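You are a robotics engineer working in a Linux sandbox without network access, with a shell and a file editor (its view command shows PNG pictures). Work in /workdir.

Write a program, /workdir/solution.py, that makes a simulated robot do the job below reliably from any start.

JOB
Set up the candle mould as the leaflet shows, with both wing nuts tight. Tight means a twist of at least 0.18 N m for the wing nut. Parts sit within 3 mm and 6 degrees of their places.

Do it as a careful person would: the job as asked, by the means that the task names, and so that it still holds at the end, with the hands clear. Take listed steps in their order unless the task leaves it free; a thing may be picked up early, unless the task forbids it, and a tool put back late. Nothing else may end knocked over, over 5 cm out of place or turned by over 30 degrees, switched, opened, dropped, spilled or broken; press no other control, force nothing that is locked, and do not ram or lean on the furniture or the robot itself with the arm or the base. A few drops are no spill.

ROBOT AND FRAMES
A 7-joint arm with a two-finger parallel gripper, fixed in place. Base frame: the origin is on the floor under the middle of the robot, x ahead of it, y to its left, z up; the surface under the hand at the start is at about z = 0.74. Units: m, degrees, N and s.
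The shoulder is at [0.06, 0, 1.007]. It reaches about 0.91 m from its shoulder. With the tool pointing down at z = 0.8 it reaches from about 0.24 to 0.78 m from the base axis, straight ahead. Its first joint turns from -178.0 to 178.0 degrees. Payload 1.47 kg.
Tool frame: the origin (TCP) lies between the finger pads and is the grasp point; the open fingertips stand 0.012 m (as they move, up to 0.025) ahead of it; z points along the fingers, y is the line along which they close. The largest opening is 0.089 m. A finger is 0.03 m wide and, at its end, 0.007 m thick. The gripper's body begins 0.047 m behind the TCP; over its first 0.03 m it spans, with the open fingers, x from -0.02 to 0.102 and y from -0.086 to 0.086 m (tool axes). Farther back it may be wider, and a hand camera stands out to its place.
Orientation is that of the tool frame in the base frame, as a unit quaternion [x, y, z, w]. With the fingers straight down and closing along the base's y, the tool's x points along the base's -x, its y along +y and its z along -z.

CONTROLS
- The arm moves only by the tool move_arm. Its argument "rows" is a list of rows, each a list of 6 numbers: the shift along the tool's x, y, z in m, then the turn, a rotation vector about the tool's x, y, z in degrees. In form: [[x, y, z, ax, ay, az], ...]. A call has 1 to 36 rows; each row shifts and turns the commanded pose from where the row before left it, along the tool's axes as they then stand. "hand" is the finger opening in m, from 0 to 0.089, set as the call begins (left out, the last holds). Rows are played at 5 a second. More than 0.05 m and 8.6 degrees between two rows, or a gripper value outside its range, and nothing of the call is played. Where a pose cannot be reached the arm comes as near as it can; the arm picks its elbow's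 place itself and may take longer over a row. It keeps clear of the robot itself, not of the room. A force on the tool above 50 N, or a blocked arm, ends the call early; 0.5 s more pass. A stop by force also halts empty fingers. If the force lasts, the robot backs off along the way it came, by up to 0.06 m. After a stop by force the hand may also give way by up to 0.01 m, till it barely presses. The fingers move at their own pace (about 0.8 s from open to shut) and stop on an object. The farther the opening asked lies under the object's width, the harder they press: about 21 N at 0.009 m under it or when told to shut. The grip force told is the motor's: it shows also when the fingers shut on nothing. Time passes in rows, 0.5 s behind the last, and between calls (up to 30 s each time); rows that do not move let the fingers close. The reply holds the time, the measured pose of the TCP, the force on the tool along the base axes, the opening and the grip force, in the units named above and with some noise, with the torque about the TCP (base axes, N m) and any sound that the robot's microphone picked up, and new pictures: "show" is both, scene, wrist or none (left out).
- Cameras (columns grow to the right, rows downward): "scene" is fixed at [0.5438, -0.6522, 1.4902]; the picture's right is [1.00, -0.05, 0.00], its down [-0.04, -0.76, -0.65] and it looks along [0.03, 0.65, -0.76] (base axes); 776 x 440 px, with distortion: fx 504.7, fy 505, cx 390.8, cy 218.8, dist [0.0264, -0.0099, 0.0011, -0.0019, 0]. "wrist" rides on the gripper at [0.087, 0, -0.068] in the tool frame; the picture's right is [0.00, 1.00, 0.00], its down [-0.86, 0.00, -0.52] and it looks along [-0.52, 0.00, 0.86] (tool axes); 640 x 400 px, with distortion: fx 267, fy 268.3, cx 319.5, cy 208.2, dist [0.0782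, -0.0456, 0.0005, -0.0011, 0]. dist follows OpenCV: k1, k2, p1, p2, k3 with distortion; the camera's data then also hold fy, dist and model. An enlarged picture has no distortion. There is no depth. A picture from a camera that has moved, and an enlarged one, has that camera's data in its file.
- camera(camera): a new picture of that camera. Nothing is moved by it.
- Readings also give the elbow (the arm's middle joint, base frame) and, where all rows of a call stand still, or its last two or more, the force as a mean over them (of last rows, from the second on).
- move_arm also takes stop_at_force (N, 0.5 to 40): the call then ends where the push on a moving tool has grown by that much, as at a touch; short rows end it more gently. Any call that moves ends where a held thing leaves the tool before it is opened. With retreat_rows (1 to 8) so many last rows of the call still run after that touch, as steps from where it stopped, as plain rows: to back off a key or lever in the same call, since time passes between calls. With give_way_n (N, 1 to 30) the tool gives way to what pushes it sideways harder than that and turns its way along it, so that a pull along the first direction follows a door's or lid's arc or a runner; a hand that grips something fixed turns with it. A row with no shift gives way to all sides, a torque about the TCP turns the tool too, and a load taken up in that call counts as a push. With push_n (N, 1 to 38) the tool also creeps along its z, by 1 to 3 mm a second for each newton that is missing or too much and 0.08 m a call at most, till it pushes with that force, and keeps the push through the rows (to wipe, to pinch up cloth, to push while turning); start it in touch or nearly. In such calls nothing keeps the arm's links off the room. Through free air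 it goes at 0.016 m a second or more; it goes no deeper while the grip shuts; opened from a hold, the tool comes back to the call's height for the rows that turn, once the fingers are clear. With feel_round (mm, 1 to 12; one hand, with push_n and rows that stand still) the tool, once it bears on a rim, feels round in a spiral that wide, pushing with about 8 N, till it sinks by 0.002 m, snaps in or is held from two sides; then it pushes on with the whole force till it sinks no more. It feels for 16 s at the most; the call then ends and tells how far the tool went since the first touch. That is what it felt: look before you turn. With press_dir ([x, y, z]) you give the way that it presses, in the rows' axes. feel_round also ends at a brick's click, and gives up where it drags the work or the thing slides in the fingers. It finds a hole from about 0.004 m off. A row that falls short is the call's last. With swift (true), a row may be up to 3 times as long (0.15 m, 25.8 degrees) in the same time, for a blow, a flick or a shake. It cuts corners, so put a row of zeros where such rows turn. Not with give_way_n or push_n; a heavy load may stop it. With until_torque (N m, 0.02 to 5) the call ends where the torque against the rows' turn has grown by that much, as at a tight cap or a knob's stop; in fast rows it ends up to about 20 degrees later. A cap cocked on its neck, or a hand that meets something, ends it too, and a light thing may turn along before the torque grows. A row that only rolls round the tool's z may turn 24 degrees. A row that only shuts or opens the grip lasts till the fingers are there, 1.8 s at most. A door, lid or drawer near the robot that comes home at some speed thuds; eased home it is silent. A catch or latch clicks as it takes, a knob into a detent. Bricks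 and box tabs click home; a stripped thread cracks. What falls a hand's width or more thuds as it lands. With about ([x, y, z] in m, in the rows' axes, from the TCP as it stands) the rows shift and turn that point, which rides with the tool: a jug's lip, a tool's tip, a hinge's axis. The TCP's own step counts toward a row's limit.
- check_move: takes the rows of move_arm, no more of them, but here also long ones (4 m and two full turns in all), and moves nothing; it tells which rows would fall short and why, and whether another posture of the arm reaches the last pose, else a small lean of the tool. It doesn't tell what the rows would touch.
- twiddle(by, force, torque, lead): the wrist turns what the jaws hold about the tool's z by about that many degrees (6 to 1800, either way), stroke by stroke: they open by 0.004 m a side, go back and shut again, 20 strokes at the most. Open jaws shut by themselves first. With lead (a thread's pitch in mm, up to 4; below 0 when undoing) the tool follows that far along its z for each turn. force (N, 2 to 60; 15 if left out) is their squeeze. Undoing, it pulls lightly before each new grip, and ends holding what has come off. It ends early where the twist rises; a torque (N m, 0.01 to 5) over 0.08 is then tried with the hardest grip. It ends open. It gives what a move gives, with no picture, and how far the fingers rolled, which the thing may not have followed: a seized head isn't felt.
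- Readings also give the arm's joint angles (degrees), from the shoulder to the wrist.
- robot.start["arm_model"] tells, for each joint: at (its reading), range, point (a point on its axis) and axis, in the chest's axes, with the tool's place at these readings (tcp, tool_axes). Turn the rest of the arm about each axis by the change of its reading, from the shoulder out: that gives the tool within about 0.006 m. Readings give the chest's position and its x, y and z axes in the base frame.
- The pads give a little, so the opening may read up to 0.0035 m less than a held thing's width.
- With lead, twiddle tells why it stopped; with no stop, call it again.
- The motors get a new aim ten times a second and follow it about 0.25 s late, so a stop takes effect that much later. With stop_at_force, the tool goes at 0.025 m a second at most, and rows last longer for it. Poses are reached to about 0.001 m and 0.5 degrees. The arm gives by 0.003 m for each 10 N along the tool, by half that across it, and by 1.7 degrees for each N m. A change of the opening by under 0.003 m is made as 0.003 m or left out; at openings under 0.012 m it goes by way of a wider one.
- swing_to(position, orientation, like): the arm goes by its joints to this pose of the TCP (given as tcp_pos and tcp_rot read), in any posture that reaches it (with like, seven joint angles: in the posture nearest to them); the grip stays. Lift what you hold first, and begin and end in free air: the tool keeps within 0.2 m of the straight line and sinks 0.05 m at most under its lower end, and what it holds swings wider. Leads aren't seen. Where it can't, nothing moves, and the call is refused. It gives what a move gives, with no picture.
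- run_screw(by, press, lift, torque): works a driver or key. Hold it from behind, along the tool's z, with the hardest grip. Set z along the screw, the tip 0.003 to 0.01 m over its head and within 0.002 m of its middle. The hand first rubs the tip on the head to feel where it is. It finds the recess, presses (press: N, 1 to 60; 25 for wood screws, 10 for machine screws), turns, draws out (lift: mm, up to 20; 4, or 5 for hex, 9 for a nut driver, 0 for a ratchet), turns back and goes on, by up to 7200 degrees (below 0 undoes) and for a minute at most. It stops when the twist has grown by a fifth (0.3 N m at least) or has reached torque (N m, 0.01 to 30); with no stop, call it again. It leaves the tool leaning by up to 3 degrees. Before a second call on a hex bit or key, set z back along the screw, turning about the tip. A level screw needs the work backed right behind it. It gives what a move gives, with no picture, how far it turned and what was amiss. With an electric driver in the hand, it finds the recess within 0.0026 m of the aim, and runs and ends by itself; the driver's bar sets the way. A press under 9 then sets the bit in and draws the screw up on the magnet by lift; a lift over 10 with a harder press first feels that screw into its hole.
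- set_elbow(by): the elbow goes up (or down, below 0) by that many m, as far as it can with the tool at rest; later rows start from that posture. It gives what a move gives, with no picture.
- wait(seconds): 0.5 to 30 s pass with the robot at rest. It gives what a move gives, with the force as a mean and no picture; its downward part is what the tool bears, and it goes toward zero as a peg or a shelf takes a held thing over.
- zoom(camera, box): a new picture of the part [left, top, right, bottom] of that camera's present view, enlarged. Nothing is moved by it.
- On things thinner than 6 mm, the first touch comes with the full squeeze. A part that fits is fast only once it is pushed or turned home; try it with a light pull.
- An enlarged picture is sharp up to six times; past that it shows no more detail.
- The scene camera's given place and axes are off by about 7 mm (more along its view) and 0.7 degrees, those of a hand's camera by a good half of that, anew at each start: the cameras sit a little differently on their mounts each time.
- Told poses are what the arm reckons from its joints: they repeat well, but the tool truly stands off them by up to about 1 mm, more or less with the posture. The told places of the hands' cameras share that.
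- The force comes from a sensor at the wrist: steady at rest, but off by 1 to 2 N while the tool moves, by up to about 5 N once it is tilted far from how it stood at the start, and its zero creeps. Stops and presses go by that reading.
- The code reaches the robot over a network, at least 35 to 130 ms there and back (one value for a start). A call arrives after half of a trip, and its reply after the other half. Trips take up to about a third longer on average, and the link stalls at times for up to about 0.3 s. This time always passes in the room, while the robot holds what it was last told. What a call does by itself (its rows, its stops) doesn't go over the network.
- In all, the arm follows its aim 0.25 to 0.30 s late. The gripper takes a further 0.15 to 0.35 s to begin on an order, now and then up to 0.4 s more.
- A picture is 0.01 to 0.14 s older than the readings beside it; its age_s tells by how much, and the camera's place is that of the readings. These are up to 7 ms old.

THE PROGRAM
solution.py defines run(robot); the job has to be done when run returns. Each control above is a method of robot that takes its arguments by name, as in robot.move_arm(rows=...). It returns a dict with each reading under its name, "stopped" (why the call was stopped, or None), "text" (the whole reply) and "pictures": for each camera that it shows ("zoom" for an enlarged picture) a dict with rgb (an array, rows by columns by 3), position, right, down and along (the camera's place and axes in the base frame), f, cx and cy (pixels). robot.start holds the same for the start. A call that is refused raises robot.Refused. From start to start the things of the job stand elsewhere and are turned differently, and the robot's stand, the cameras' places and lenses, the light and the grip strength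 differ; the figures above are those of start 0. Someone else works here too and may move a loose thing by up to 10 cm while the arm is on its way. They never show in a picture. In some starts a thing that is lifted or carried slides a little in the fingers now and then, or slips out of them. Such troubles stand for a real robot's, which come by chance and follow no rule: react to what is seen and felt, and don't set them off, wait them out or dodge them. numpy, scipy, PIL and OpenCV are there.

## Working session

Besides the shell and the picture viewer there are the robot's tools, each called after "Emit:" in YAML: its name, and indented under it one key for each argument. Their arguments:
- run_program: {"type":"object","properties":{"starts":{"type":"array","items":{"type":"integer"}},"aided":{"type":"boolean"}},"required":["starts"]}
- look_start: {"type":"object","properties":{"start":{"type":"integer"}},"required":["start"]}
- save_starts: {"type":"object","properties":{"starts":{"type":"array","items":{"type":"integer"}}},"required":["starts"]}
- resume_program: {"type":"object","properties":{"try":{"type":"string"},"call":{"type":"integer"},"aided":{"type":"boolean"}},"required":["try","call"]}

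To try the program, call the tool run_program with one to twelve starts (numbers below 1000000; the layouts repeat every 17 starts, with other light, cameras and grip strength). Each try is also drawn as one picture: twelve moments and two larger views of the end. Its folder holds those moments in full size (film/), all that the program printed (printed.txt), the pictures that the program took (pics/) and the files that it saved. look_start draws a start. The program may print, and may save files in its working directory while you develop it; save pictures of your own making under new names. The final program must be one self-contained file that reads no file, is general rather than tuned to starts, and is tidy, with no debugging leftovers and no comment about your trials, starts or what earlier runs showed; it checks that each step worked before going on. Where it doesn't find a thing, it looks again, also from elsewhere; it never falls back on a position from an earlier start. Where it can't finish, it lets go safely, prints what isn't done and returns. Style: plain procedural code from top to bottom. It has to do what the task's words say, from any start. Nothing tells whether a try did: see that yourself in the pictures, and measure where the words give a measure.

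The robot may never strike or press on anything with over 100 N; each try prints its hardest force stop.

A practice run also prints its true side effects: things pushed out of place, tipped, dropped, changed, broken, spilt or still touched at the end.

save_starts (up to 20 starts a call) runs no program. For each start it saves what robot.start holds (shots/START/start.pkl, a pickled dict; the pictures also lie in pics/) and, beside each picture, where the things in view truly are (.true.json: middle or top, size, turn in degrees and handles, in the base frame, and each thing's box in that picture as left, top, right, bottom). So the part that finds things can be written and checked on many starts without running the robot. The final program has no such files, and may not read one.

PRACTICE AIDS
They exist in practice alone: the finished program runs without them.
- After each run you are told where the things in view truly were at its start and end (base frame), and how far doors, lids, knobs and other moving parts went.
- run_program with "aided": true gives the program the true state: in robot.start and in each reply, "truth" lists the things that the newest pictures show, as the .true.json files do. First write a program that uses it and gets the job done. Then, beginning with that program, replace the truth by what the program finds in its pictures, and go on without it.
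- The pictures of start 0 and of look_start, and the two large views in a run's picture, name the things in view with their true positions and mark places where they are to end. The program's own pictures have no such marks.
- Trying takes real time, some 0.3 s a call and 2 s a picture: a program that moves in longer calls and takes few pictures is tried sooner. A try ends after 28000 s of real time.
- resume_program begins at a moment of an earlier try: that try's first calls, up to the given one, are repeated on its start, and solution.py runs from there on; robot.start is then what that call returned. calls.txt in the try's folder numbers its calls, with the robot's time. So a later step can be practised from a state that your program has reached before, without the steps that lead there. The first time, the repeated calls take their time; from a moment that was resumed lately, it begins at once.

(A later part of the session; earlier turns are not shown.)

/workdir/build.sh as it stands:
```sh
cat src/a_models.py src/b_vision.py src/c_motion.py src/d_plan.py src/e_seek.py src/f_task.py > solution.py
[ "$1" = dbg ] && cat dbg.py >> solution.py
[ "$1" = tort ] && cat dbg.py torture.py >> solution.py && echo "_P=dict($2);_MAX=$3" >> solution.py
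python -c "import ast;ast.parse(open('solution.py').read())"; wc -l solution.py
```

```bash
cd /workdir && cat src/e_seek.py
```

```text
# ---------------------------------------------------------------- looking

def snap(points=None, margin=0.01):
    """A picture from the wrist camera, enlarged on these points, or of its whole view."""
    box = [0, 0, 640, 400]
    if points is not None:
        lens = dict(S['lens'], tool=S['tool'])
        u = np.clip(project(lens, np.atleast_2d(points)), 0, [640, 400])
        rim = margin * lens['f'] / norm(np.atleast_2d(points).mean(0) - camera_pose(lens)[:3, 3])
        half = np.clip(((np.ptp(u, axis=0) / 2 + rim) / [1.6, 1]).max(), 34, 200) * np.array([1.6, 1])
        middle = np.clip((u.min(0) + u.max(0)) / 2, half, [640, 400] - half)
        box = [int(v) for v in (*middle - half, *middle + half)]
    view = S['robot'].zoom(camera='wrist', box=box)['pictures']['zoom']
    riders = [(hand_model(S['width']), S['tool'])]
    if S['held']:
        riders.append((MODELS[THINGS[S['held']['name']]['kind']], S['tool'] @ S['held']['pose']))
    return picture_record(view, S['tool'], riders)


def corners_of(name):
    return apply(THINGS[name]['pose'], MODELS[THINGS[name]['kind']]['V'])


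def viewpoint(point, distance, heading, lean):
    T = turn(z=azimuth(point) + heading) @ turn(y=-lean) @ turn(x=180)
    return placed(T, point - apply(T, LENS + distance * np.array([-0.34, 0, 0.94])))


def go_and_see(point, distance=0.22, heading=0, lean=20):
    """Takes the camera to where it has the point in the clear part of its view, as near to this view as it can."""
    choices = np.array(list(product((0, 0.05, 0.1), (0, -45, 45, -90, 90), (0, -15, 15, -30, 30))))
    tools = np.array([viewpoint(point, distance + more, heading + aside, lean + dip) for more, aside, dip in choices])
    cost = strain(tools) + crowding(body_points(tools, S['width']), room()) + abs(choices) @ [15, 0.015, 0.05]
    travel(tools[np.argmin(cost)])


def riding_on(name):
    return [n for other, t in THINGS.items() if t['on'] == name for n in (other, *riding_on(other))]


def put(name, pose):
    """Notes a thing's new pose; what stands on it goes along."""
    thing = THINGS[name]
    for other in riding_on(name):
        if THINGS[other]['pose'] is not None:
            THINGS[other]['pose'] = pose @ inv(thing['last']) @ THINGS[other]['pose']
    thing.update(pose=pose, last=pose)


def refresh(name, pics, play, span):
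    """Fits a thing anew near its noted pose; tells whether the pictures show it there."""
    thing = THINGS[name]
    pose, share = fit(pics, thing['kind'], thing['pose'], play, span, covering(name))
    if share > SEEN:
        put(name, pose)
    return share > SEEN


def candidates(pics, name, box, rests=None, cell=0.002, count=4):
    """Poses of the thing in the box, the best first, each with the support of the edges that no other thing explains.
    It lies on the table in one of the rests or, without them, in any way and at any height."""
    kind, covers = THINGS[name]['kind'], covering(name, *riding_on(name))
    pics, fits = [unexplained(pic, covers) for pic in pics], []
    if rests:
        poses = likely_poses(pics, kind, rests, *[[x, y, S['table']] for x, y, _ in box], cell, covers, count)
    else:
        poses = likely_poses(pics, kind, MODELS[kind]['leans'], *box, cell,
                             covering(*THINGS.keys() - {'leaflet'}), count)
    for pose in poses:
        pose, share = fit(pics, kind, pose, ON_TABLE if rests else ANYHOW, 2.5 * cell, covers)
        in_view = support(pics, kind, pose, covers)[1] / max(1, support(pics, kind, pose, [])[1])
        fits.append((pose, share * min(1, 1.4 * in_view)))
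    return sorted(fits, key=lambda f: -f[1])


def best_poses(pics, name, box, cell, count):
    """Tries each way of lying on the table and, if none fits well and the box has a height, all other ways."""
    fits = [f for rest in MODELS[THINGS[name]['kind']]['rests'] for f in candidates(pics, name, box, [rest], cell, 3)]
    if max(f[1] for f in fits) < SURE and box[1][2] > box[0][2] and MODELS[THINGS[name]['kind']]['leans']:
        fits += candidates(pics, name, box, None, cell, count)
    return sorted(fits, key=lambda f: -f[1])


def inspect(name, point):
    """Looks closely and from several sides for the thing round a point; notes it if it is there."""
    kind, pics = THINGS[name]['kind'], []
    radius = MODELS[kind]['radius']
    point = np.array([*point[:2], max(point[2], S['table'] + min(radius, 0.04) - 0.012)])
    for view, hopeless, enough in zip(VIEWS, (0, 0.3, 0), (1, SURE, FOUND)):
        go_and_see(point, 0.17 + radius, *view)
        pics.append(snap(point, radius + 0.025))
        if len(pics) > 1:
            pose, share = best_poses(pics, name, point + [[-0.022], [0.022]], np.clip(radius / 20, 0.0013, 0.003), 16)[0]
            if share > enough:
                pose = fit(pics, kind, pose, (2, 2, 2, 2, 2, 3), 0.0015, covering(name, *riding_on(name)))[0]
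                put(name, nearest_twin(name, pose))
                return True
            if share < hopeless:
                break
    return False


def nearest_twin(name, pose):
    """Of the poses that look alike, the one that suits the job."""
    thing = THINGS[name]
    if 'tube' in thing['kind'] and pose[:3, 2] @ [*unit(pose[:2, 3] - SHOULDER[:2]), -5] > 0:
        return pose @ shift(z=0.08) @ turn(x=180)
    if name == 'bridge' and pose[2, 2] < 0:
        return pose @ shift(z=0.014) @ turn(x=180)
    if name == 'block' and pose[:3, 0] @ thing['last'][:3, 0] < 0:
        return pose @ turn(z=180)
    return pose


def survey():
    """Pictures of the whole table."""
    pics = []
    for heading, radius, lean in ((0, 0.45, 20), (-35, 0.45, 20), (-36, 0.7, 25), (-12, 0.7, 25),
                                  (12, 0.7, 25), (36, 0.7, 25), (38, 0.45, 20)):
        T = turn(z=heading) @ turn(y=-lean) @ turn(x=180)
        eye = apply(turn(z=heading), np.array([radius, 0, 1.1])) + [*SHOULDER[:2], 0]
        travel(placed(T, eye - apply(T, LENS)), None if S['held'] else 0.0)
        pics.append(snap())
    return pics


def hints(pics, name, box):
    """Places that are worth a closer look for the thing, the likeliest first."""
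    m, places = MODELS[THINGS[name]['kind']], []
    if name not in NUTS or box is not TABLE_TOP:
        fits = best_poses(pics, name, box, np.clip(m['radius'] / 15, 0.002, 0.004), 12)
        places = [apply(pose, m['middle']) for pose, share in fits if share > 0.2][:8]
    apart = []
    for some in (places, blobs(pics, *box, covering(name, *riding_on(name)), 3)):
        for place in some:
            if len(apart) < (2 if some is places else 4) and all(norm(place - other) > 0.018 for other in apart):
                apart.append(place)
    return apart


def seek(name, pics=None):
    """Finds a thing that is not where it was: first round its last place, then on the whole table."""
    thing = THINGS[name]
    thing.update(pose=None, on=None, done=False, moved=False)
    for heading in (0, None, 40):
        if heading is None or thing['last'] is None:
            box, views, pics = TABLE_TOP, pics or survey(), None
        else:
            point = np.array([*apply(thing['last'], MODELS[thing['kind']]['middle'])[:2], S['table'] + 0.02])
            box, views = point + [[-0.14, -0.14, -0.016], [0.14, 0.14, 0.13]], []
            for aside, lean in VIEWS:
                go_and_see(point, 0.3, heading + aside, lean)
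                views.append(snap(point, 0.16))
        if any(inspect(name, place) for place in hints(views, name, box)):
            return
    raise LookupError(f'the {name} was not found')


def find_base(pics):
    """Finds the mould's base, and from views all round it how the camera truly sits on the hand."""
    pose = candidates(pics, 'base', TABLE_TOP, MODELS['base']['rests'], 0.004, 3)[0][0]
    put('base', pose)
    middle, views, results = pose[:3, 3] + 0.04 * UP, list(pics), []
    for heading, lean in ((90, 0), (0, 40), (0, 0), (-90, 20), (-140, 0)):
        travel(viewpoint(middle, 0.28, heading, lean))
        views.append(snap(middle, 0.13))
    for yaw in (0, 180):
        S['mount_error'], fitted = np.eye(4), pose @ turn(z=yaw)
        for span in (0.012, 0.002):
            fitted, share = fit(views, 'base', fitted, (10, 10, 3, 0.05, 0.05, 10), span, [],
                                mount_play=(5, 5, 5, 0.6, 0.6, 0.6))
        results.append((share, fitted, S['mount_error']))
    share, pose, S['mount_error'] = max(results, key=lambda result: result[0])
    S['table'] = pose[2, 3]
    put('base', pose)
    return share > FOUND


def find_things():
    list_things()
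    S.update(mount_error=np.eye(4), table=TABLE)
    pics = survey()
    if not find_base(pics):
        raise RuntimeError('the base was not found')
    for name in ('leaflet', 'block', 'bridge', *(f'{s} {part}' for part in ('tube', 'seal') for s in reversed(SIDES))):
        pose = candidates(pics, name, TABLE_TOP, MODELS[name]['rests'][:1], 0.004 if name == 'leaflet' else 0.002, 6)[0][0]
        put(name, fit(pics, name, pose, ON_TABLE, 0.004, covering())[0])
        if name == 'block':
            for i, shape in enumerate(SIDES):
                put(f'{shape} pin', THINGS[name]['pose'] @ shift(0.05 * (i - 1), 0, 0.004))
                THINGS[f'{shape} pin']['on'] = name
    for name in NUTS:
        seek(name, pics)
```

```bash
cd /workdir && cat src/f_task.py
```

```text
# ---------------------------------------------------------------- picking up and setting down

def sight(name):
    """Checks from the hand's present place that the thing is still there; if it is not, finds it again."""
    thing = THINGS[name]
    play, span = (10, 10, 0.2, 4, 4, 20) if thing['kind'] == 'nut' else ON_TABLE, 0.005
    if thing['on'] == 'block':
        play, span = (0.7, 0.7, 0.5, 1.5, 1.5, 0.1), 0.002
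        if not refresh('block', [snap(corners_of('block'))], ON_TABLE, 0.005):
            seek('block')
            return False
    pics = [snap(corners_of(name), 0.015)]
    out_of_view = support(pics, thing['kind'], thing['pose'], covering(name))[1] < 30
    if out_of_view or refresh(name, pics, play, span) and refresh(name, pics, play, 0.0015):
        return True
    seek(name)
    return False


def pick(name, plan):
    """Takes the thing with the planned grip; tells whether it is in the hand."""
    thing = THINGS[name]
    planned = thing['pose']
    thing['misses'] += 1
    travel(shift(z=0.05) @ planned @ plan['pose'], hand=plan['open'])
    if not sight(name):
        return False
    if 'round' in thing['kind'] or thing['kind'] == 'pin':
        thing['pose'] = thing['pose'] @ turn(z=rotvec(inv(thing['pose']) @ planned)[2])
    was, now = (apply(pose, MODELS[thing['kind']]['middle']) for pose in (planned, thing['pose']))
    spin = rotvec(thing['pose'] @ inv(planned))
    if norm(now - was) > 0.008 or norm(spin * [2, 2, 1]) > 8:
        return False
    tool = shift(*now) @ turn(z=spin[2]) @ shift(*-was) @ planned @ plan['pose']
    low = thing['kind'] in ('nut', 'pin') and lowest(tool, plan) < floor_of(name) + 0.003
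    glide(line(S['aim'], shift(z=0.03) @ tool))
    if sink(0.026 if low else 0.03, 6, 0.005) and S['tool'][2, 3] > tool[2, 3] + 0.005:
        rise(0.04)
        return False
    if low:
        sink(0.01, 2.5, 0.001)
    set_hand(plan['shut'])
    if not plan['shut'] + 0.0025 < S['width'] < plan['width'] + 0.004:
        set_hand(plan['open'])
        rise(0.05)
        return False
    pose = inv(S['tool']) @ thing['pose']
    pose[1, 3] -= apply(pose, apply(plan['pose'], reach_of_tips(plan['width']) * UP))[1]
    S['held'] = dict(name=name, pose=pose, grip=plan, tries=0)
    thing.update(pose=None, on=None, misses=0)
    rise(0.03, 0.006)
    return True


def load_corners():
    return apply(S['tool'] @ S['held']['pose'], MODELS[THINGS[S['held']['name']]['kind']]['V'])


def measure_load(pic):
    """Finds anew how the thing lies in the hand. It may have slid downward between the pads or, less likely,
    have swung there; the grip squashes a seal."""
    held = S['held']
    kind, tool, width = THINGS[held['name']]['kind'], pic['tool'], held['grip']['width']
    squash = np.diag([1, min(1, S['width'] / width) if 'seal' in kind else 1, 1, 1])
    bare, covers = [dict(pic, riders=[(hand_model(min(S['width'], width - 0.001)), tool)])], covering()
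    pads = tool @ shift(z=reach_of_tips(S['width']) - 0.008) @ turn(y=np.degrees(np.arctan2(-tool[2, 0], -tool[2, 2])))
    play, fits = (0.7, 0.5, 4, 8 if held['grip']['skew'] else 1, 1.5, 2), []
    for drop, (aside, swing) in product(range(0, 30 if MODELS[kind]['radius'] > 0.045 else 9, 4),
                                        ((0, 0), (4, 0), (-4, 0), (0, 6), (0, -6), (0, 12), (0, -12))):
        start = twist(np.array([aside, 0, drop, 0, swing, 0]), pads) @ tool @ squash @ held['pose']
        pose, share = fit(bare, kind, start, play, 0.003, covers, pads)
        moved = inv(pads) @ pose @ inv(tool @ squash @ held['pose']) @ pads
        fits.append((share - min(0.2, (drop / 10 + abs(aside) + norm(rotvec(moved))) * 0.015), pose))
    pose, share = fit(bare, kind, max(fits, key=lambda f: f[0])[1], play, 0.001, covers, pads)
    if share > SEEN:
        pose = inv(tool) @ pose
        held['pose'] = placed(turn(*rotvec(inv(squash) @ pose)), pose[:3, 3])
        pic['riders'][1] = MODELS[kind], tool @ held['pose']
    return share > SEEN


def let_go():
    held, S['held'] = S['held'], None
    put(held['name'], S['tool'] @ held['pose'])
    set_hand(held['grip']['open'])


def set_down(spot):
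    """Sets the held thing on the table at that pose. From a spare grip it may topple, so it has to be found anew."""
    name, grip = S['held']['name'], S['held']['grip']
    travel(shift(z=0.025) @ spot @ inv(S['held']['pose']))
    if grip['use'] != 'spare':
        measure_load(snap(load_corners()))
    tool = spot @ inv(S['held']['pose'])
    if strain(tool) < 100 and lowest(tool, grip) > S['table'] - 0.002 and grip['use'] != 'spare':
        glide(line(S['aim'], shift(z=0.008) @ tool))
    sink(0.026 if grip['use'] == 'spare' else 0.04, 3)
    check_grip()
    let_go()
    put(name, placed(spot, [*THINGS[name]['pose'][:2, 3], spot[2, 3]]))
    THINGS[name]['moved'] = True
    if grip['use'] == 'spare':
        THINGS[name]['pose'] = None
    rise(0.05)


def put_aside():
    """Empties the hand: the thing goes to a free spot, as gently as its grip allows."""
    held = S['held']
    plan = plan_move(held['name'], [dict(held['grip'], pose=inv(held['pose']), cost=0)], room())
    pose = S['tool'] @ held['pose']
    foot = pose[2, 3] - load_corners()[:, 2].min()
    set_down(plan['spot'] if plan else placed(pose, free_spots(held['name'])[0] + foot * UP))


# ---------------------------------------------------------------- putting things into their places

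def seat_error(name):
    """How far a thing is from its place: sideways and upward in metres, and its tilt."""
    thing = THINGS[name]
    off = inv(THINGS[thing['onto']]['pose'] @ thing['at']) @ thing['pose']
    return norm(off[:2, 3]), off[2, 3], tilt(off)


def centre_on_stud(name, pics):
    """Trims the base's noted pose so that it is exact at the top of this nut's stud."""
    stud = THINGS['base']['pose'] @ shift(x=THINGS[name]['at'][0, 3])
    pose, share = fit(pics, 'stud', stud, (1, 1, 0.01, 0.01, 0.01, 0.01), 0.001, covering('base'))
    if share > SEEN:
        put('base', pose @ inv(stud) @ THINGS['base']['pose'])


def line_up(name, seat, gap, pics):
    """Holds the thing gap above its way in, and measures both it and what it goes onto."""
    thing = THINGS[name]
    for _ in range(3):
        goal = THINGS[thing['onto']]['pose'] @ seat
        tool = shift(z=thing['entry'] + gap) @ goal @ inv(S['held']['pose'])
        final = np.array([thing['short'] @ goal @ inv(S['held']['pose'])])
        if strain(tool) + crowding(body_points(final, S['width']), [height_map(0.002)])[0] >= 100:
            break
        if norm(tool[:2, 3] - S['aim'][:2, 3]) > 0.015:
            travel(tool)
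        else:
            glide(line(S['aim'], tool))
        way_in = apply(goal, np.array([0 * UP, thing['entry'] * UP]))
        pics.append(snap(np.vstack([load_corners(), way_in]), min(gap, 0.02)))
        if not measure_load(pics[-1]):
            pics.pop()
        elif refresh(thing['onto'], pics, (1, 1, 0.4, 0.05, 0.05, 0.3), 0.002):
            if name in NUTS:
                centre_on_stud(name, pics)
            return
        else:
            pics.clear()
            seek('base')
    raise RuntimeError(f'the {name} could not be lined up')


def insert(name, seat):
    """Lowers the held thing into its place, and lets go of it once it is both felt and seen to be in."""
    thing, pics = THINGS[name], []
    line_up(name, seat, 0.032, pics)
    for nudge in ((0, 0), (0, 0), (1, 0), (-1, 0), (0, 1), (0, -1), (2, 0), (-2, 0)):
        line_up(name, seat, 0.02 if name in NUTS else 0.012, pics)
        goal = THINGS[thing['onto']]['pose'] @ seat
        tool = goal @ inv(S['held']['pose'])
        tool = shift(*0.0007 * np.array(nudge) @ [unit(tool[:2, 0]), unit(tool[:2, 1])]) @ tool
        glide(line(S['aim'], shift(z=thing['entry'] + 0.002) @ tool, 0.005))
        sink(thing['entry'] + 0.005, 4, 0.0015)
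        check_grip()
        if 0.001 < S['tool'][2, 3] - tool[2, 3] < thing['entry'] - 0.0015 and thing['push']:
            sink(S['tool'][2, 3] - tool[2, 3] + thing['push'] / 1500, thing['push'], 0.002)
            check_grip()
        left = S['tool'][2, 3] - tool[2, 3]
        if left < thing['slack']:
            measure_load(snap(load_corners()))
            if norm((S['tool'] @ S['held']['pose'] - goal)[:3, 3]) < thing['slack'] + 0.004:
                let_go()
                thing['on'] = thing['onto']
                put(name, shift(z=max(0, left)) @ goal)
                rise(0.04)
                return
        rise(max(0.002, thing['entry'] + 0.006 - left), 0.005)
    raise RuntimeError(f'the {name} did not go in')


def press(name, force):
    """Presses a seal or a tube home with the fingertips; the aim draws inward as the loaded arm gives outward."""
    width, roll = 0.0 if 'seal' in name else 0.036, angle(np.array([1, 0, 0]), S['aim'][:3, 0], UP)
    top = [*THINGS[name]['pose'][:2, 3], corners_of(name)[:, 2].max() + reach_of_tips(width)]
    turns = np.arange(-180, 180, 10)
    tools = np.array([placed(turn(z=roll + more) @ turn(x=180), top) for more in turns])
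    tool = tools[np.argmin(strain(tools) + abs(turns) / 60
                           + crowding(body_points(shift(z=-0.004) @ tools, width), room(name)))]
    if norm(rotvec(inv(S['aim']) @ tool)) > 12 or norm(S['aim'][:2, 3] - top[:2]) > 0.02:
        travel(shift(z=0.04) @ tool, hand=width)
    glide(line(S['aim'], shift(z=0.015) @ tool), hand=width)
    sink(0.02, 4, 0.003)
    way = force / 1200 * np.array([*-0.25 * unit(tool[:2, 3] - SHOULDER[:2]), -1])
    follow(line(S['aim'], shift(*way) @ S['aim'], 0.0025), stop_at_force=force)
    glide(line(S['aim'], shift(z=0.01) @ tool, 0.01))
    rise(0.03, hand=0.036 if 'seal' in name else width)


def look_over(name):
    """Looks at a thing on the mould and notes where it truly is; tells whether it was seen."""
    thing = THINGS[name]
    pics = [snap(corners_of(name), 0.02)]
    refresh(thing['onto'], pics, (0.5, 0.5, 0.3, 0.05, 0.05, 0.2), 0.0015)
    play = (0.7, 0.7, 3, 2, 2, 10 if name in NUTS else 2)
    return refresh(name, pics, play, 0.005) and refresh(name, pics, play, 0.0015)


def settle(name):
    """Checks a thing in its place, and presses it home if it stands high."""
    thing = THINGS[name]
    for force in (22, 36, 36, None):
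        if not look_over(name):
            go_and_see(apply(thing['pose'], MODELS[thing['kind']]['middle']))
            if not look_over(name):
                thing.update(pose=None, on=None)
                raise RuntimeError(f'the {name} is not where it was put')
        aside, above, lean = seat_error(name)
        if aside < 0.0025 and above < thing['tolerance'] and lean < (8 if name in NUTS else 3):
            thing['done'] = True
            return
        if not (force and on_its_way_in(name) and ('seal' in name or 'tube' in name)):
            break
        press(name, force)
    thing['on'] = None
    raise RuntimeError(f'the {name} does not sit right')


def on_its_way_in(name):
    aside, above, lean = seat_error(name)
    return aside < 0.003 and above < THINGS[name]['entry'] + ('round' in name) * 0.001 - 0.0005 and lean < 12


def deliver():
    """Takes the held thing to where its plan says; after two failures it is put aside, to be taken anew."""
    held = S['held']
    name, plan = held['name'], held['grip']
    held['tries'] += 1
    if held['tries'] > 2:
        put_aside()
    elif 'seat' in plan:
        insert(name, plan['seat'])
        settle(name)
    else:
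        set_down(plan['spot'])


def recover(name):
    """Finds a thing that fell. It may have fallen into its place, or have knocked a pin that stands free."""
    thing = THINGS[name]
    seek(name)
    if thing['onto'] and THINGS[thing['onto']]['pose'] is not None and on_its_way_in(name):
        thing['on'] = thing['onto']
    for shape in SIDES:
        THINGS[f'{shape} pin']['done'] &= bool(THINGS[f'{shape} tube']['on'])


def work_on(names):
    """Takes the easiest of these things and puts it into its place, or where it is easier to take."""
    for name in names:
        if THINGS[name]['on'] == THINGS[name]['onto']:
            go_and_see(apply(THINGS[name]['pose'], MODELS[THINGS[name]['kind']]['middle']))
            return settle(name)
    plans = {name: plan for name in names if (plan := plan_for(name))}
    if not plans:
        raise LookupError(f'the {names[0]} lies where the hand cannot take it')
    name = min(plans, key=lambda name: plans[name]['cost'])
    if pick(name, plans[name]):
        deliver()


# ---------------------------------------------------------------- the wing nuts

def over_nut(name, height, roll):
    """The upright tool over a nut's stud, with its TCP height above the bridge's top."""
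    p = apply(THINGS['base']['pose'] @ THINGS[name]['at'], (height - 0.006) * UP)
    return placed(turn(z=azimuth(p)) @ turn(x=180) @ turn(z=roll), p)


def see_nut(name):
    """Looks at a nut on its stud: the tool's roll that closes along its wings, and how far it has yet to go down."""
    thing = THINGS[name]
    travel(over_nut(name, 0.065, 0), hand=0.054)
    pics = [snap(corners_of(name), 0.012)]
    refresh('base', pics, (0.7, 0.7, 0.3, 0.05, 0.05, 0.2), 0.002)
    seat, play = THINGS['base']['pose'] @ thing['at'], (0.2, 0.2, 3, 0.2, 0.2, 15)
    pose = max((fit(pics, 'nut', seat @ shift(z=z) @ turn(z=yaw), play, 0.003, covering(name))
                for z in (0, -0.003, -0.006) for yaw in range(0, 180, 20)), key=lambda f: f[1])[0]
    put(name, pose)
    centre_on_stud(name, pics)
    pose, share = fit(pics, 'nut', pose, play, 0.0015, covering(name))
    put(name, pose)
    if share < SEEN:
        thing.update(pose=None, on=None, done=False)
        raise RuntimeError(f'the {name} is not on its stud')
    return angle(over_nut(name, 0, 0)[:3, 1], pose[:3, 0], -UP), seat_error(name)[1] + 0.006


def rolls(degrees, step, lead=0.0):
    """Poses that roll the tool about its z, following a thread of this lead."""
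    angles = np.linspace(0, degrees, int(abs(degrees) / step) + 2)[1:]
    return [S['aim'] @ shift(z=lead * a / 360) @ turn(z=a) for a in angles]


def reach_nut(name, height, roll, opening):
    """Lowers the open fingers round a nut; tells whether they got there."""
    follow(rolls(roll - polar(S['aim'])[5], 23), hand=opening)
    tool = over_nut(name, height, roll)
    glide(line(S['aim'], shift(z=0.02) @ tool))
    return not sink(0.02, 5, 0.004) or S['tool'][2, 3] < tool[2, 3] + 0.002


def run_down(name, roll, strokes):
    """Spins the free nut down by its wing tips, half a turn a stroke."""
    roll = (roll + 150) % 180 - 150
    if reach_nut(name, 0.0315, roll, 0.054):
        for stroke in range(strokes):
            if stroke:
                follow([S['aim']] * 3 + rolls(-180, 23, PITCH), hand=0.054)
            set_hand(0.028)
            if S['width'] < 0.036 or follow(rolls(180 if stroke else 90 - roll, 23, PITCH), until_torque=0.15):
                break
    set_hand(0.054)
    rise(0.025)


def tighten(name, roll):
    """Takes the nut by the flats of its wings and turns it on; returns the twist that it then withstands."""
    held = 0.0
    if reach_nut(name, 0.0122 + reach_of_tips(0.0045), (roll + 90 + 150) % 180 - 150, 0.018):
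        rest = S['reply']['torque'][2]
        set_hand(0.0)
        if S['width'] > 0.003 and follow(rolls(125, 3.5, PITCH), until_torque=TWIST):
            follow([S['aim'] @ turn(z=2)] * 3)
            held = S['reply']['torque'][2] - rest
    set_hand(0.02)
    rise(0.025)
    return held


def fasten(names):
    """Turns the higher of the loose nuts further down, so that the bridge stays level."""
    name = max(names, key=lambda name: seat_error(name)[1] - THINGS[name]['tight'])
    roll, height = see_nut(name)
    strokes = int((height - 0.0005) / (PITCH / 2))
    if strokes > 0:
        run_down(name, roll, strokes)
    else:
        THINGS[name]['tight'] += tighten(name, roll) > 0.22
    put(name, shift(z=-max(strokes, 0.7) * PITCH / 2) @ THINGS[name]['pose'])


# ---------------------------------------------------------------- the job

def list_things():
    """Every part with what it goes onto and where. Heights above that place: entry, where its way in begins;
    short, where the fingers can take it no further; slack, where they may let go; tolerance, where it may end.
    push is the force that it may take."""
    def add(name, kind, onto=None, x=0, z=0, entry=0, short=0, slack=0, tolerance=0, push=0):
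        THINGS[name] = dict(kind=kind, onto=onto, at=shift(x / 1000, 0, z / 1000), entry=entry / 1000,
                            short=shift(z=short / 1000), slack=slack / 1000, tolerance=tolerance / 1000, push=push,
                            pose=None, last=None, on=None, done=False, moved=False, misses=0, tight=0)

    THINGS.clear()
    for name in ('base', 'leaflet', 'block'):
        add(name, name)
    for shape in SIDES:
        seal = f'{shape} seal'
        add(seal, seal, 'base', SEAT_X[shape], 15, entry=6.2, short=4, slack=5.1, tolerance=1.3)
        add(f'{shape} pin', 'pin', seal, 0, 13, entry=12, slack=2, tolerance=2.5, push=20)
        add(f'{shape} tube', f'{shape} tube', seal, 0, 16, entry=9, slack=6, tolerance=1.3, push=16)
    add('bridge', 'bridge', 'base', 0, 111, entry=28, slack=2, tolerance=1.5, push=8)
    for name, x in zip(NUTS, STUD_X):
        add(name, 'nut', 'base', x, 131, entry=8, slack=3.5, tolerance=3)


def what_is_left():
    """The parts that are not yet in their places, and the nuts that have not yet twice withstood the twist."""
    return ([name for step in STEPS for name in THINGS if step in name and not THINGS[name]['done']],
            [name for name in NUTS if THINGS[name]['tight'] < 2])


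def next_move():
    """Does the next piece of the job, in the leaflet's order."""
    unplaced, loose = what_is_left()
    lost = [name for name, thing in THINGS.items() if thing['pose'] is None]
    if S['held']:
        deliver()
    elif max(abs(S['reply']['joint angles'][i]) for i in (0, 2)) > 115:
        unwind()
    elif any(THINGS[name]['last'] is None for name in lost):
        find_things()
    elif lost:
        recover(lost[0])
    elif unplaced:
        work_on([name for name in unplaced if name.split()[-1] == unplaced[0].split()[-1]])
    else:
        fasten(loose)


def withdraw():
    """Leaves the hand empty, open and high above the table."""
    for _ in range(3):
        try:
            if S['held']:
                put_aside()
            travel(HOME, hand=0.06)
            return
        except (RuntimeError, S['robot'].Refused) as trouble:
            print('while withdrawing:', trouble)


def run(robot):
    list_things()
    S.update(robot=robot, held=None, table=TABLE, mount_error=np.eye(4))
    keep(robot.start)
    S['lens'] = picture_record(robot.start['pictures']['wrist'], S['tool'], [])
    swing_home()
    for _ in range(90):
        if not any(what_is_left()):
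            break
        try:
            next_move()
        except (RuntimeError, robot.Refused) as trouble:
            print('trying again:', trouble)
        except LookupError as trouble:
            print('giving up:', trouble)
            break
    withdraw()
    unplaced, loose = what_is_left()
    if unplaced or loose:
        print('not in place:', ', '.join(unplaced) or 'nothing', '- not tight:', ', '.join(loose) or 'nothing')
    else:
        print('the mould is set up and both nuts are tight')
```

```bash
cd /workdir && cat dbg.py torture.py ed.py tv.py lg.sh tq.sh; ls runs/027_start141 runs/027_start139
```

```text
# ================= debugging wrapper (not part of the final program)
import pickle as _pk, time as _tm, traceback as _tb, os as _os
np.set_printoptions(suppress=True, precision=2, linewidth=200)
_TR = [None]; _L = open('log.txt', 'w'); _N = [0, 0]; _PICS = []; _depth = [0]
def _log(*a):
    print(f"{_N[1]:4d} {S.get('reply', {}).get('time', 0):6.1f}", '  ' * _depth[0], *a, file=_L, flush=True)
def _fmt(a):
    if isinstance(a, np.ndarray) and a.shape == (4, 4): return f"T{(a[:3,3]*1e3).round(1)} tilt{tilt(a):.1f} yaw{np.degrees(np.arctan2(a[1,0],a[0,0])):.1f}"
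    if isinstance(a, np.ndarray): return str((a * 1e3).round(1)) if a.size < 5 else 'arr'
    if isinstance(a, dict):
        return ('pic%d' % a['n']) if 'image' in a else str({k: (round(float(v), 3)) for k, v in a.items() if k in ('cost', 'total', 'width')}) + a.get('use', '') + ('>seat' if 'seat' in a else '')
    if isinstance(a, (list, tuple)): return '[' + ' '.join(_fmt(b) for b in a[:4]) + ']'
    if isinstance(a, (float, np.floating)): return f'{a:.4f}'
    return str(a)
def _wrap(name, after=None, enter=True):
    f = globals()[name]
    def g(*a, **k):
        if enter: _log('>', name, *map(_fmt, a))
        _depth[0] += enter
        try: r = f(*a, **k)
        finally: _depth[0] -= enter
        if after: _log('<', name, *([] if enter else map(_fmt, a)), '=', _fmt(r), after(r, *a))
        return r
    globals()[name] = g
def _state(*a):
    r = S['reply']
    return f"z{S['tool'][2,3]*1e3:.1f} err{((S['tool']-S['aim'])[:3,3]*1e3).round(1)} F{r['ft_force']} w{S['width']} g{r['grip_force']} J{[int(v) for v in r['joint angles']]}"
_pr = picture_record
def picture_record(view, tool, riders):
    p = _pr(view, tool, riders); p['n'] = _N[0]; _N[0] += 1; p['draw'] = view['rgb'][:, :, ::-1].copy()
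    _os.makedirs('v', exist_ok=True); cv2.imwrite(f"v/{p['n']:03d}.jpg", p['draw'])
    _PICS.append(dict(n=p['n'], view={k: (cv2.imencode('.png', v)[1] if k == 'rgb' else v) for k, v in view.items()}, tool=tool, width=S['width'], held=S['held'] and dict(S['held']), things={k: dict(t) for k, t in THINGS.items()}, mount=S['mount_error'], table=S['table'], truth=_TR[0], call=_N[1]))
    return p
def _draw(pic, kind, pose, col, covers=[]):
    for u in visible_edges(pic, MODELS[kind], pose, covers)[1]: pic['draw'][int(round(u[1])), int(round(u[0]))] = col
    cv2.imwrite(f"v/{pic['n']:03d}.jpg", pic['draw'], [cv2.IMWRITE_JPEG_QUALITY, 92])
_fit = fit; _last = [None]
def fit(pics, kind, pose, *a, **k):
    r = _fit(pics, kind, pose, *a, **k); _last[0] = (pics, kind, pose, *r); return r
def _showfit(*a):
    pics, kind, p0, p1, share = _last[0]
    _draw(pics[-1], kind, p1, (0, 255, 255) if share > SEEN else (0, 0, 255), [])
    return f"pic{pics[-1]['n']} share {share:.2f} d{((p1-p0)[:3,3]*1e3).round(1)} r{rotvec(p1@inv(p0)).round(1)} {_fmt(p1)}"
def _truth(name):
    key = name.split()[-1]
    return ' TRUE ' + ' '.join(f"{(np.array(t['centre'])*1e3).round(0)}" for t in (_TR[0] or []) if key in t['name'] and 'centre' in t)
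_rf = refresh
def refresh(name, pics, play, span):
    r = _rf(name, pics, play, span); _log('refresh', name, _showfit()); return r
_wrap('measure_load', lambda r, pic: _showfit() + (f" held {(S['held']['pose'][:3,3]*1e3).round(1)} vs plan {((S['held']['pose']-inv(S['held']['grip']['pose']))[:3,3]*1e3).round(1)} {rotvec(S['held']['pose']@S['held']['grip']['pose']).round(1)}"), False)
_wrap('inspect', lambda r, name, p: _showfit() + (' -> ' + _fmt(THINGS[name]['pose']) if r else '') + _truth(name), False); _wrap('see_nut', _showfit)
for _n in ('sink', 'set_hand', 'travel'): _wrap(_n, _state, False)
for _n in ('pick', 'run_down', 'tighten'): _wrap(_n, lambda *a: '')
_wrap('look_over', lambda r, name: _fmt(list(seat_error(name))) if THINGS[name]['pose'] is not None else '', False)
_wrap('centre_on_stud', _showfit, False)
_wrap('find_base', lambda *a: f"{_fmt(THINGS['base']['pose'])} mount {((apply(S['mount_error'],LENS)-LENS)*1e3).round(1)} {rotvec(S['mount_error'])}")
_pp = print
def print(*a, **k):
    _pp(*a, **k)
    if 'file' not in k: _log('PRINT', *a)
_wrap('hints', lambda *a: '', False)
for _n in ('insert', 'set_down', 'seek', 'press', 'put_aside', 'recover', 'unwind'): _wrap(_n)
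_run = run
def run(robot):
    class R:
        start = robot.start; Refused = robot.Refused
        def __getattr__(self, n):
            def call(**k):
                _N[1] += 1; r = getattr(robot, n)(**k)
                if r.get('truth'): _TR[0] = r['truth']
                extra = [l for l in r['text'].split('\n') if 'sound' in l or 'out of reach' in l or 'heard' in l or 'left the' in l]
                if n == 'set_elbow': _log('elbow', k, r['joint angles'], r['elbow'])
                if extra or (r.get('stopped') and 'stop_at_force' not in k): _log('!!', r.get('stopped'), extra)
                if k.get('until_torque') or (n == 'move_arm' and len(k['rows']) == 3 and abs(k['rows'][1][5]) < 1e-3 and abs(k['rows'][0][5]) > 0.3 and abs(k['rows'][0][2]) < 1e-4 and 'hand' not in k and abs(k['rows'][0][5]) < 5.5): _log('tq', r['torque'], r['ft_force'], r['gripper_width'], r['joint angles'][6])
                return r
            return call
    t = _tm.process_time()
    try: _run(R())
    except Exception: _tb.print_exc(); _log(_tb.format_exc())
    print('calls', _N[1], 'pics', _N[0], 'cpu', int(_tm.process_time() - t), 'time', S['reply']['time'], [n for n, t in THINGS.items() if t['onto'] and not t['done']], [THINGS[n]['tight'] for n in NUTS])
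    _pk.dump(_PICS, open('pics.pkl', 'wb'))


# ================= practice only: opens the hand on the way, to exercise the recovery
_gl = glide; _dropped = {}; _rng = [None]
def glide(path, **o):
    h = S['held']
    if _rng[0] is None: _rng[0] = np.random.default_rng(int(abs(S['lens']['f']) * 1e4) % 100000)
    if h and len(path) > 8 and not h.get('rolled'):
        h['rolled'] = True
        if _rng[0].random() < _P.get(h['name'].split()[-1], 0) and sum(_dropped.values()) < _MAX and _dropped.get(h['name'], 0) < 1 + (h['name'] in NUTS) and h['grip']['use'] != 'spare':
            _dropped[h['name']] = _dropped.get(h['name'], 0) + 1
            k = int(_rng[0].integers(len(path) // 2, len(path) - 3))
            follow(list(path[:k])); follow(list(path[k:k + 4]), hand=min(0.088, S['width'] + 0.012))
            _log('TORTURE', h['name'], k, len(path), _fmt(S['tool']))
            follow([S['aim']] * 2, hand=h['grip']['shut']); check_grip()
            path = path[k + 3:]
    return _gl(path, **o)
def fasten(names):
    for n in names: THINGS[n]['tight'] = 2
import glob
def rep(old,new):
    hits=[f for f in glob.glob('src/*.py') if old in open(f).read()]
    assert len(hits)==1 and open(hits[0]).read().count(old)==1,(hits,old)
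    s=open(hits[0]).read();open(hits[0],'w').write(s.replace(old,new))
def fn(name,new):
    f=[f for f in glob.glob('src/*.py') if f'\ndef {name}(' in open(f).read()];assert len(f)==1,name
    s=open(f[0]).read();a=s.index(f'\ndef {name}(')+1
    b=s.find('\n\n\n',a); b=len(s)-1 if b<0 else b
    open(f[0],'w').write(s[:a]+new.strip('\n')+s[b:])
import pickle,sys,time
exec(''.join(open(f'src/{n}.py').read() for n in 'a_models b_vision c_motion d_plan e_seek f_task'.split()))
np.set_printoptions(suppress=True,precision=3,linewidth=200)
def load(s):
    P=pickle.load(open(f'data/{s}.pkl','rb'));T=P[-1];pics=[]
    for c in P[:-1]:
        tool=np.eye(4);tool[:3,3]=c['tool'][0];tool[:3,:3]=c['tool'][1]
        p=picture_record(c,tool,[(hand_model(c['w']),tool)]);p['rgb']=c['rgb'];pics.append(p)
    S['mount_error']=np.eye(4);S['table']=TABLE;THINGS.clear()
    return pics[:7],pics[7:],T
_runs={}
def runpic(run,n,state=True):
    if run not in _runs: _runs[run]=pickle.load(open(f'runs/{run}/pics.pkl','rb'))
    c=_runs[run][n];v=dict(c['view']);v['rgb']=cv2.imdecode(v['rgb'],1)
    if state:
        list_things()
        for k,t in c['things'].items(): THINGS[k].update(t)
        S.update(mount_error=c['mount'],table=c['table'],held=c['held'],width=c['width'],tool=c['tool'],aim=c['tool'])
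    r=[(hand_model(c['width']),c['tool'])]
    if c['held']: r.append((MODELS[c['things'][c['held']['name']]['kind']],c['tool']@c['held']['pose']))
    p=picture_record(v,c['tool'],r);p['rgb']=v['rgb'];p['truth']=c.get('truth');return p
def overlay(pics,items,out,nc=3,covers=[]):
    ims=[]
    for p in pics:
        a=p['rgb'][:,:,::-1].copy()
        for kind,pose in items:
            for u in visible_edges(p,MODELS[kind],pose,covers)[1]: a[int(round(u[1])),int(round(u[0]))]=(0,255,255)
        ims.append(a)
    while len(ims)%nc: ims.append(ims[0]*0)
    cv2.imwrite(out,np.vstack([np.hstack(ims[i:i+nc]) for i in range(0,len(ims),nc)]))
def yaw(T): return np.degrees(np.arctan2(T[1,0],T[0,0]))
def fmt(a): return f"T{(a[:3,3]*1e3).round(1)} tilt{tilt(a):.1f} yaw{yaw(a):.1f}"
grep -E "^ *[0-9]+ +[0-9.]+ " runs/$1/log.txt | grep "${2:-> pick\|PRINT\|!!\|> seek\|inspect\|hints\|TORT\|> put_aside\|> set_down\|unwind}" | sed "s/'skew': 0.0, //; s/'width': //; s/the commanded pose.*//; s/ d\[.*->/ ->/" | cut -c1-${3:-170}
grep " tq \|< see_nut\|tighten\|!!\|run_down" $1 | tr -d '[],' | awk '{ if ($3=="tq") {printf "%d:%s/%.1f ", $NF,$6,$10*1000} else if ($3=="!!") {printf "!! "} else {print ""; print $1,$3,$4,$5,$6,$7,$8,$9,$10} }' | sed 's/:0\./:./g' | grep -v '^$' | cut -c1-1200
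runs/027_start139:
calls.txt
film.png
log.txt
printed.txt
solution.py
v

runs/027_start141:
calls.txt
film.png
log.txt
pics.pkl
printed.txt
solution.py
v
```

```bash
cd /workdir && sh build.sh && for d in runs/02[2-7]_*; do [ -f $d/log.txt ] && awk -v d=$d '/TORTURE/{t=$1} /> pick/{pk=$2; pn=$5" "$6} /< pick/{pe=$2} /PRINT.*(slipped|stopped on|lined|did not|not where|not sit|not on|giving)/{ if ($1-t>3) print d, "call",$1,"t",$2,"since pick end",$2-pe, $4,$5,$6,$7,$8,$9,$10,$11,$12,$13,$14,$15,$16}' $d/log.txt; done | cut -c1-190
```

```text
1560 solution.py
runs/022_start121 call 268 t 494.5 since pick end 3.9 trying again: the second nut slipped out of the fingers   
runs/022_start121 call 368 t 706.6 since pick end 195.1 trying again: the first nut is not on its stud   
runs/022_start122 call 98 t 184.7 since pick end 4.6 trying again: the round seal slipped out of the fingers   
runs/022_start123 call 234 t 431.4 since pick end 3.9 trying again: the arm was stopped on its way: out of reach, approached
runs/022_start123 call 236 t 434.1 since pick end 6.6 trying again: the arm was stopped on its way: out of reach, approached
runs/022_start123 call 238 t 436.0 since pick end 8.5 trying again: the arm was stopped on its way: out of reach, approached
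runs/022_start123 call 240 t 437.9 since pick end 10.4 trying again: the arm was stopped on its way: out of reach, approached
runs/022_start123 call 242 t 439.8 since pick end 12.3 trying again: the arm was stopped on its way: out of reach, approached
runs/022_start123 call 244 t 441.7 since pick end 14.2 trying again: the arm was stopped on its way: out of reach, approached
runs/022_start123 call 246 t 443.6 since pick end 16.1 trying again: the arm was stopped on its way: out of reach, approached
runs/022_start123 call 248 t 445.4 since pick end 17.9 trying again: the arm was stopped on its way: out of reach, approached
runs/022_start123 call 250 t 447.4 since pick end 19.9 trying again: the arm was stopped on its way: out of reach, approached
runs/022_start123 call 252 t 449.2 since pick end 21.7 trying again: the arm was stopped on its way: out of reach, approached
runs/022_start123 call 254 t 451.1 since pick end 23.6 trying again: the arm was stopped on its way: out of reach, approached
runs/022_start123 call 256 t 453.0 since pick end 25.5 trying again: the arm was stopped on its way: out of reach, approached
runs/022_start123 call 258 t 454.9 since pick end 27.4 trying again: the arm was stopped on its way: out of reach, approached
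runs/022_start123 call 260 t 456.8 since pick end 29.3 trying again: the arm was stopped on its way: out of reach, approached
runs/022_start123 call 262 t 458.7 since pick end 31.2 trying again: the arm was stopped on its way: out of reach, approached
runs/022_start123 call 264 t 460.6 since pick end 33.1 trying again: the arm was stopped on its way: out of reach, approached
runs/022_start123 call 266 t 462.4 since pick end 34.9 trying again: the arm was stopped on its way: out of reach, approached
runs/025_start127 call 23 t 468.4 since pick end 3 the second nut slipped out of the fingers     
runs/026_start130 call 172 t 311.3 since pick end 40.5 trying again: the six-sided pin does not sit right    
runs/026_start130 call 230 t 405.6 since pick end 14.7 giving up: the round tube lies where the hand cannot take it 
runs/026_start131 call 182 t 330.4 since pick end 41.3 trying again: the six-sided pin does not sit right    
runs/026_start131 call 266 t 477.3 since pick end 32.9 giving up: the bridge lies where the hand cannot take it  
runs/026_start132 call 171 t 317.6 since pick end 50.1 trying again: the six-sided pin does not sit right    
runs/026_start132 call 231 t 411.8 since pick end 14 giving up: the six-sided tube lies where the hand cannot take it 
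runs/026_start133 call 42 t 96.2 since pick end 96.2 trying again: the square seal slipped out of the fingers   
runs/026_start133 call 86 t 178.0 since pick end 3.2 trying again: the round seal slipped out of the fingers   
runs/026_start133 call 243 t 434.4 since pick end 44.2 trying again: the six-sided pin does not sit right    
runs/026_start133 call 333 t 581.6 since pick end 34.9 giving up: the bridge lies where the hand cannot take it  
runs/026_start134 call 180 t 321.0 since pick end 36.4 trying again: the six-sided pin does not sit right    
runs/026_start134 call 211 t 359.7 since pick end 28.8 trying again: the six-sided pin does not sit right    
runs/026_start134 call 348 t 645.1 since pick end 9.6 trying again: the first nut slipped out of the fingers   
runs/026_start134 call 375 t 735.2 since pick end 16.7 giving up: the first nut lies where the hand cannot take it 
runs/026_start135 call 128 t 243.7 since pick end 22 trying again: the six-sided pin is not where it was put  
runs/026_start135 call 258 t 532.2 since pick end 12.8 giving up: the six-sided pin lies where the hand cannot take it 
runs/026_start136 call 171 t 305.4 since pick end 39.2 trying again: the round pin does not sit right    
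runs/026_start136 call 175 t 308.9 since pick end 42.7 trying again: the six-sided pin does not sit right    
runs/026_start136 call 247 t 424.1 since pick end 30 trying again: the arm was stopped on its way: out of reach, approached
runs/026_start136 call 281 t 492.7 since pick end 34.7 trying again: the round pin does not sit right    
runs/026_start136 call 333 t 574.3 since pick end 23.5 giving up: the bridge lies where the hand cannot take it  
runs/026_start137 call 278 t 517.1 since pick end 30 giving up: the bridge lies where the hand cannot take it  
runs/027_start138 call 424 t 1065.9 since pick end 10.9 trying again: the arm was stopped on its way: out of reach, approached
runs/027_start139 call 480 t 998.7 since pick end 31.9 trying again: the arm was stopped on its way: out of reach, approached
runs/027_start139 call 533 t 1122.2 since pick end 33.4 trying again: the arm was stopped on its way: out of reach, approached
runs/027_start139 call 562 t 1191.4 since pick end 31.2 trying again: the arm was stopped on its way: out of reach, approached
runs/027_start139 call 709 t 1517.3 since pick end 31.1 trying again: the arm was stopped on its way: out of reach, approached
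runs/027_start139 call 784 t 1690.3 since pick end 31.5 trying again: the arm was stopped on its way: out of reach, approached
runs/027_start141 call 360 t 887.2 since pick end 359.4 giving up: the first nut was not found     
runs/027_start142 call 270 t 545.5 since pick end 9.1 trying again: the first nut slipped out of the fingers   
runs/027_start142 call 440 t 1037.7 since pick end 178.5 trying again: the second nut slipped out of the fingers   
runs/027_start142 call 522 t 1224.7 since pick end 365.5 giving up: the base was not found      
runs/027_start143 call 206 t 376.0 since pick end 2.1 trying again: the six-sided tube slipped out of the fingers   
runs/027_start143 call 326 t 626.9 since pick end 7.8 trying again: the second nut could not be lined up   
runs/027_start143 call 326 t 626.9 since pick end 7.8 trying again: the second nut could not be lined up   
runs/027_start143 call 327 t 635.3 since pick end 16.2 trying again: the second nut slipped out of the fingers   
```

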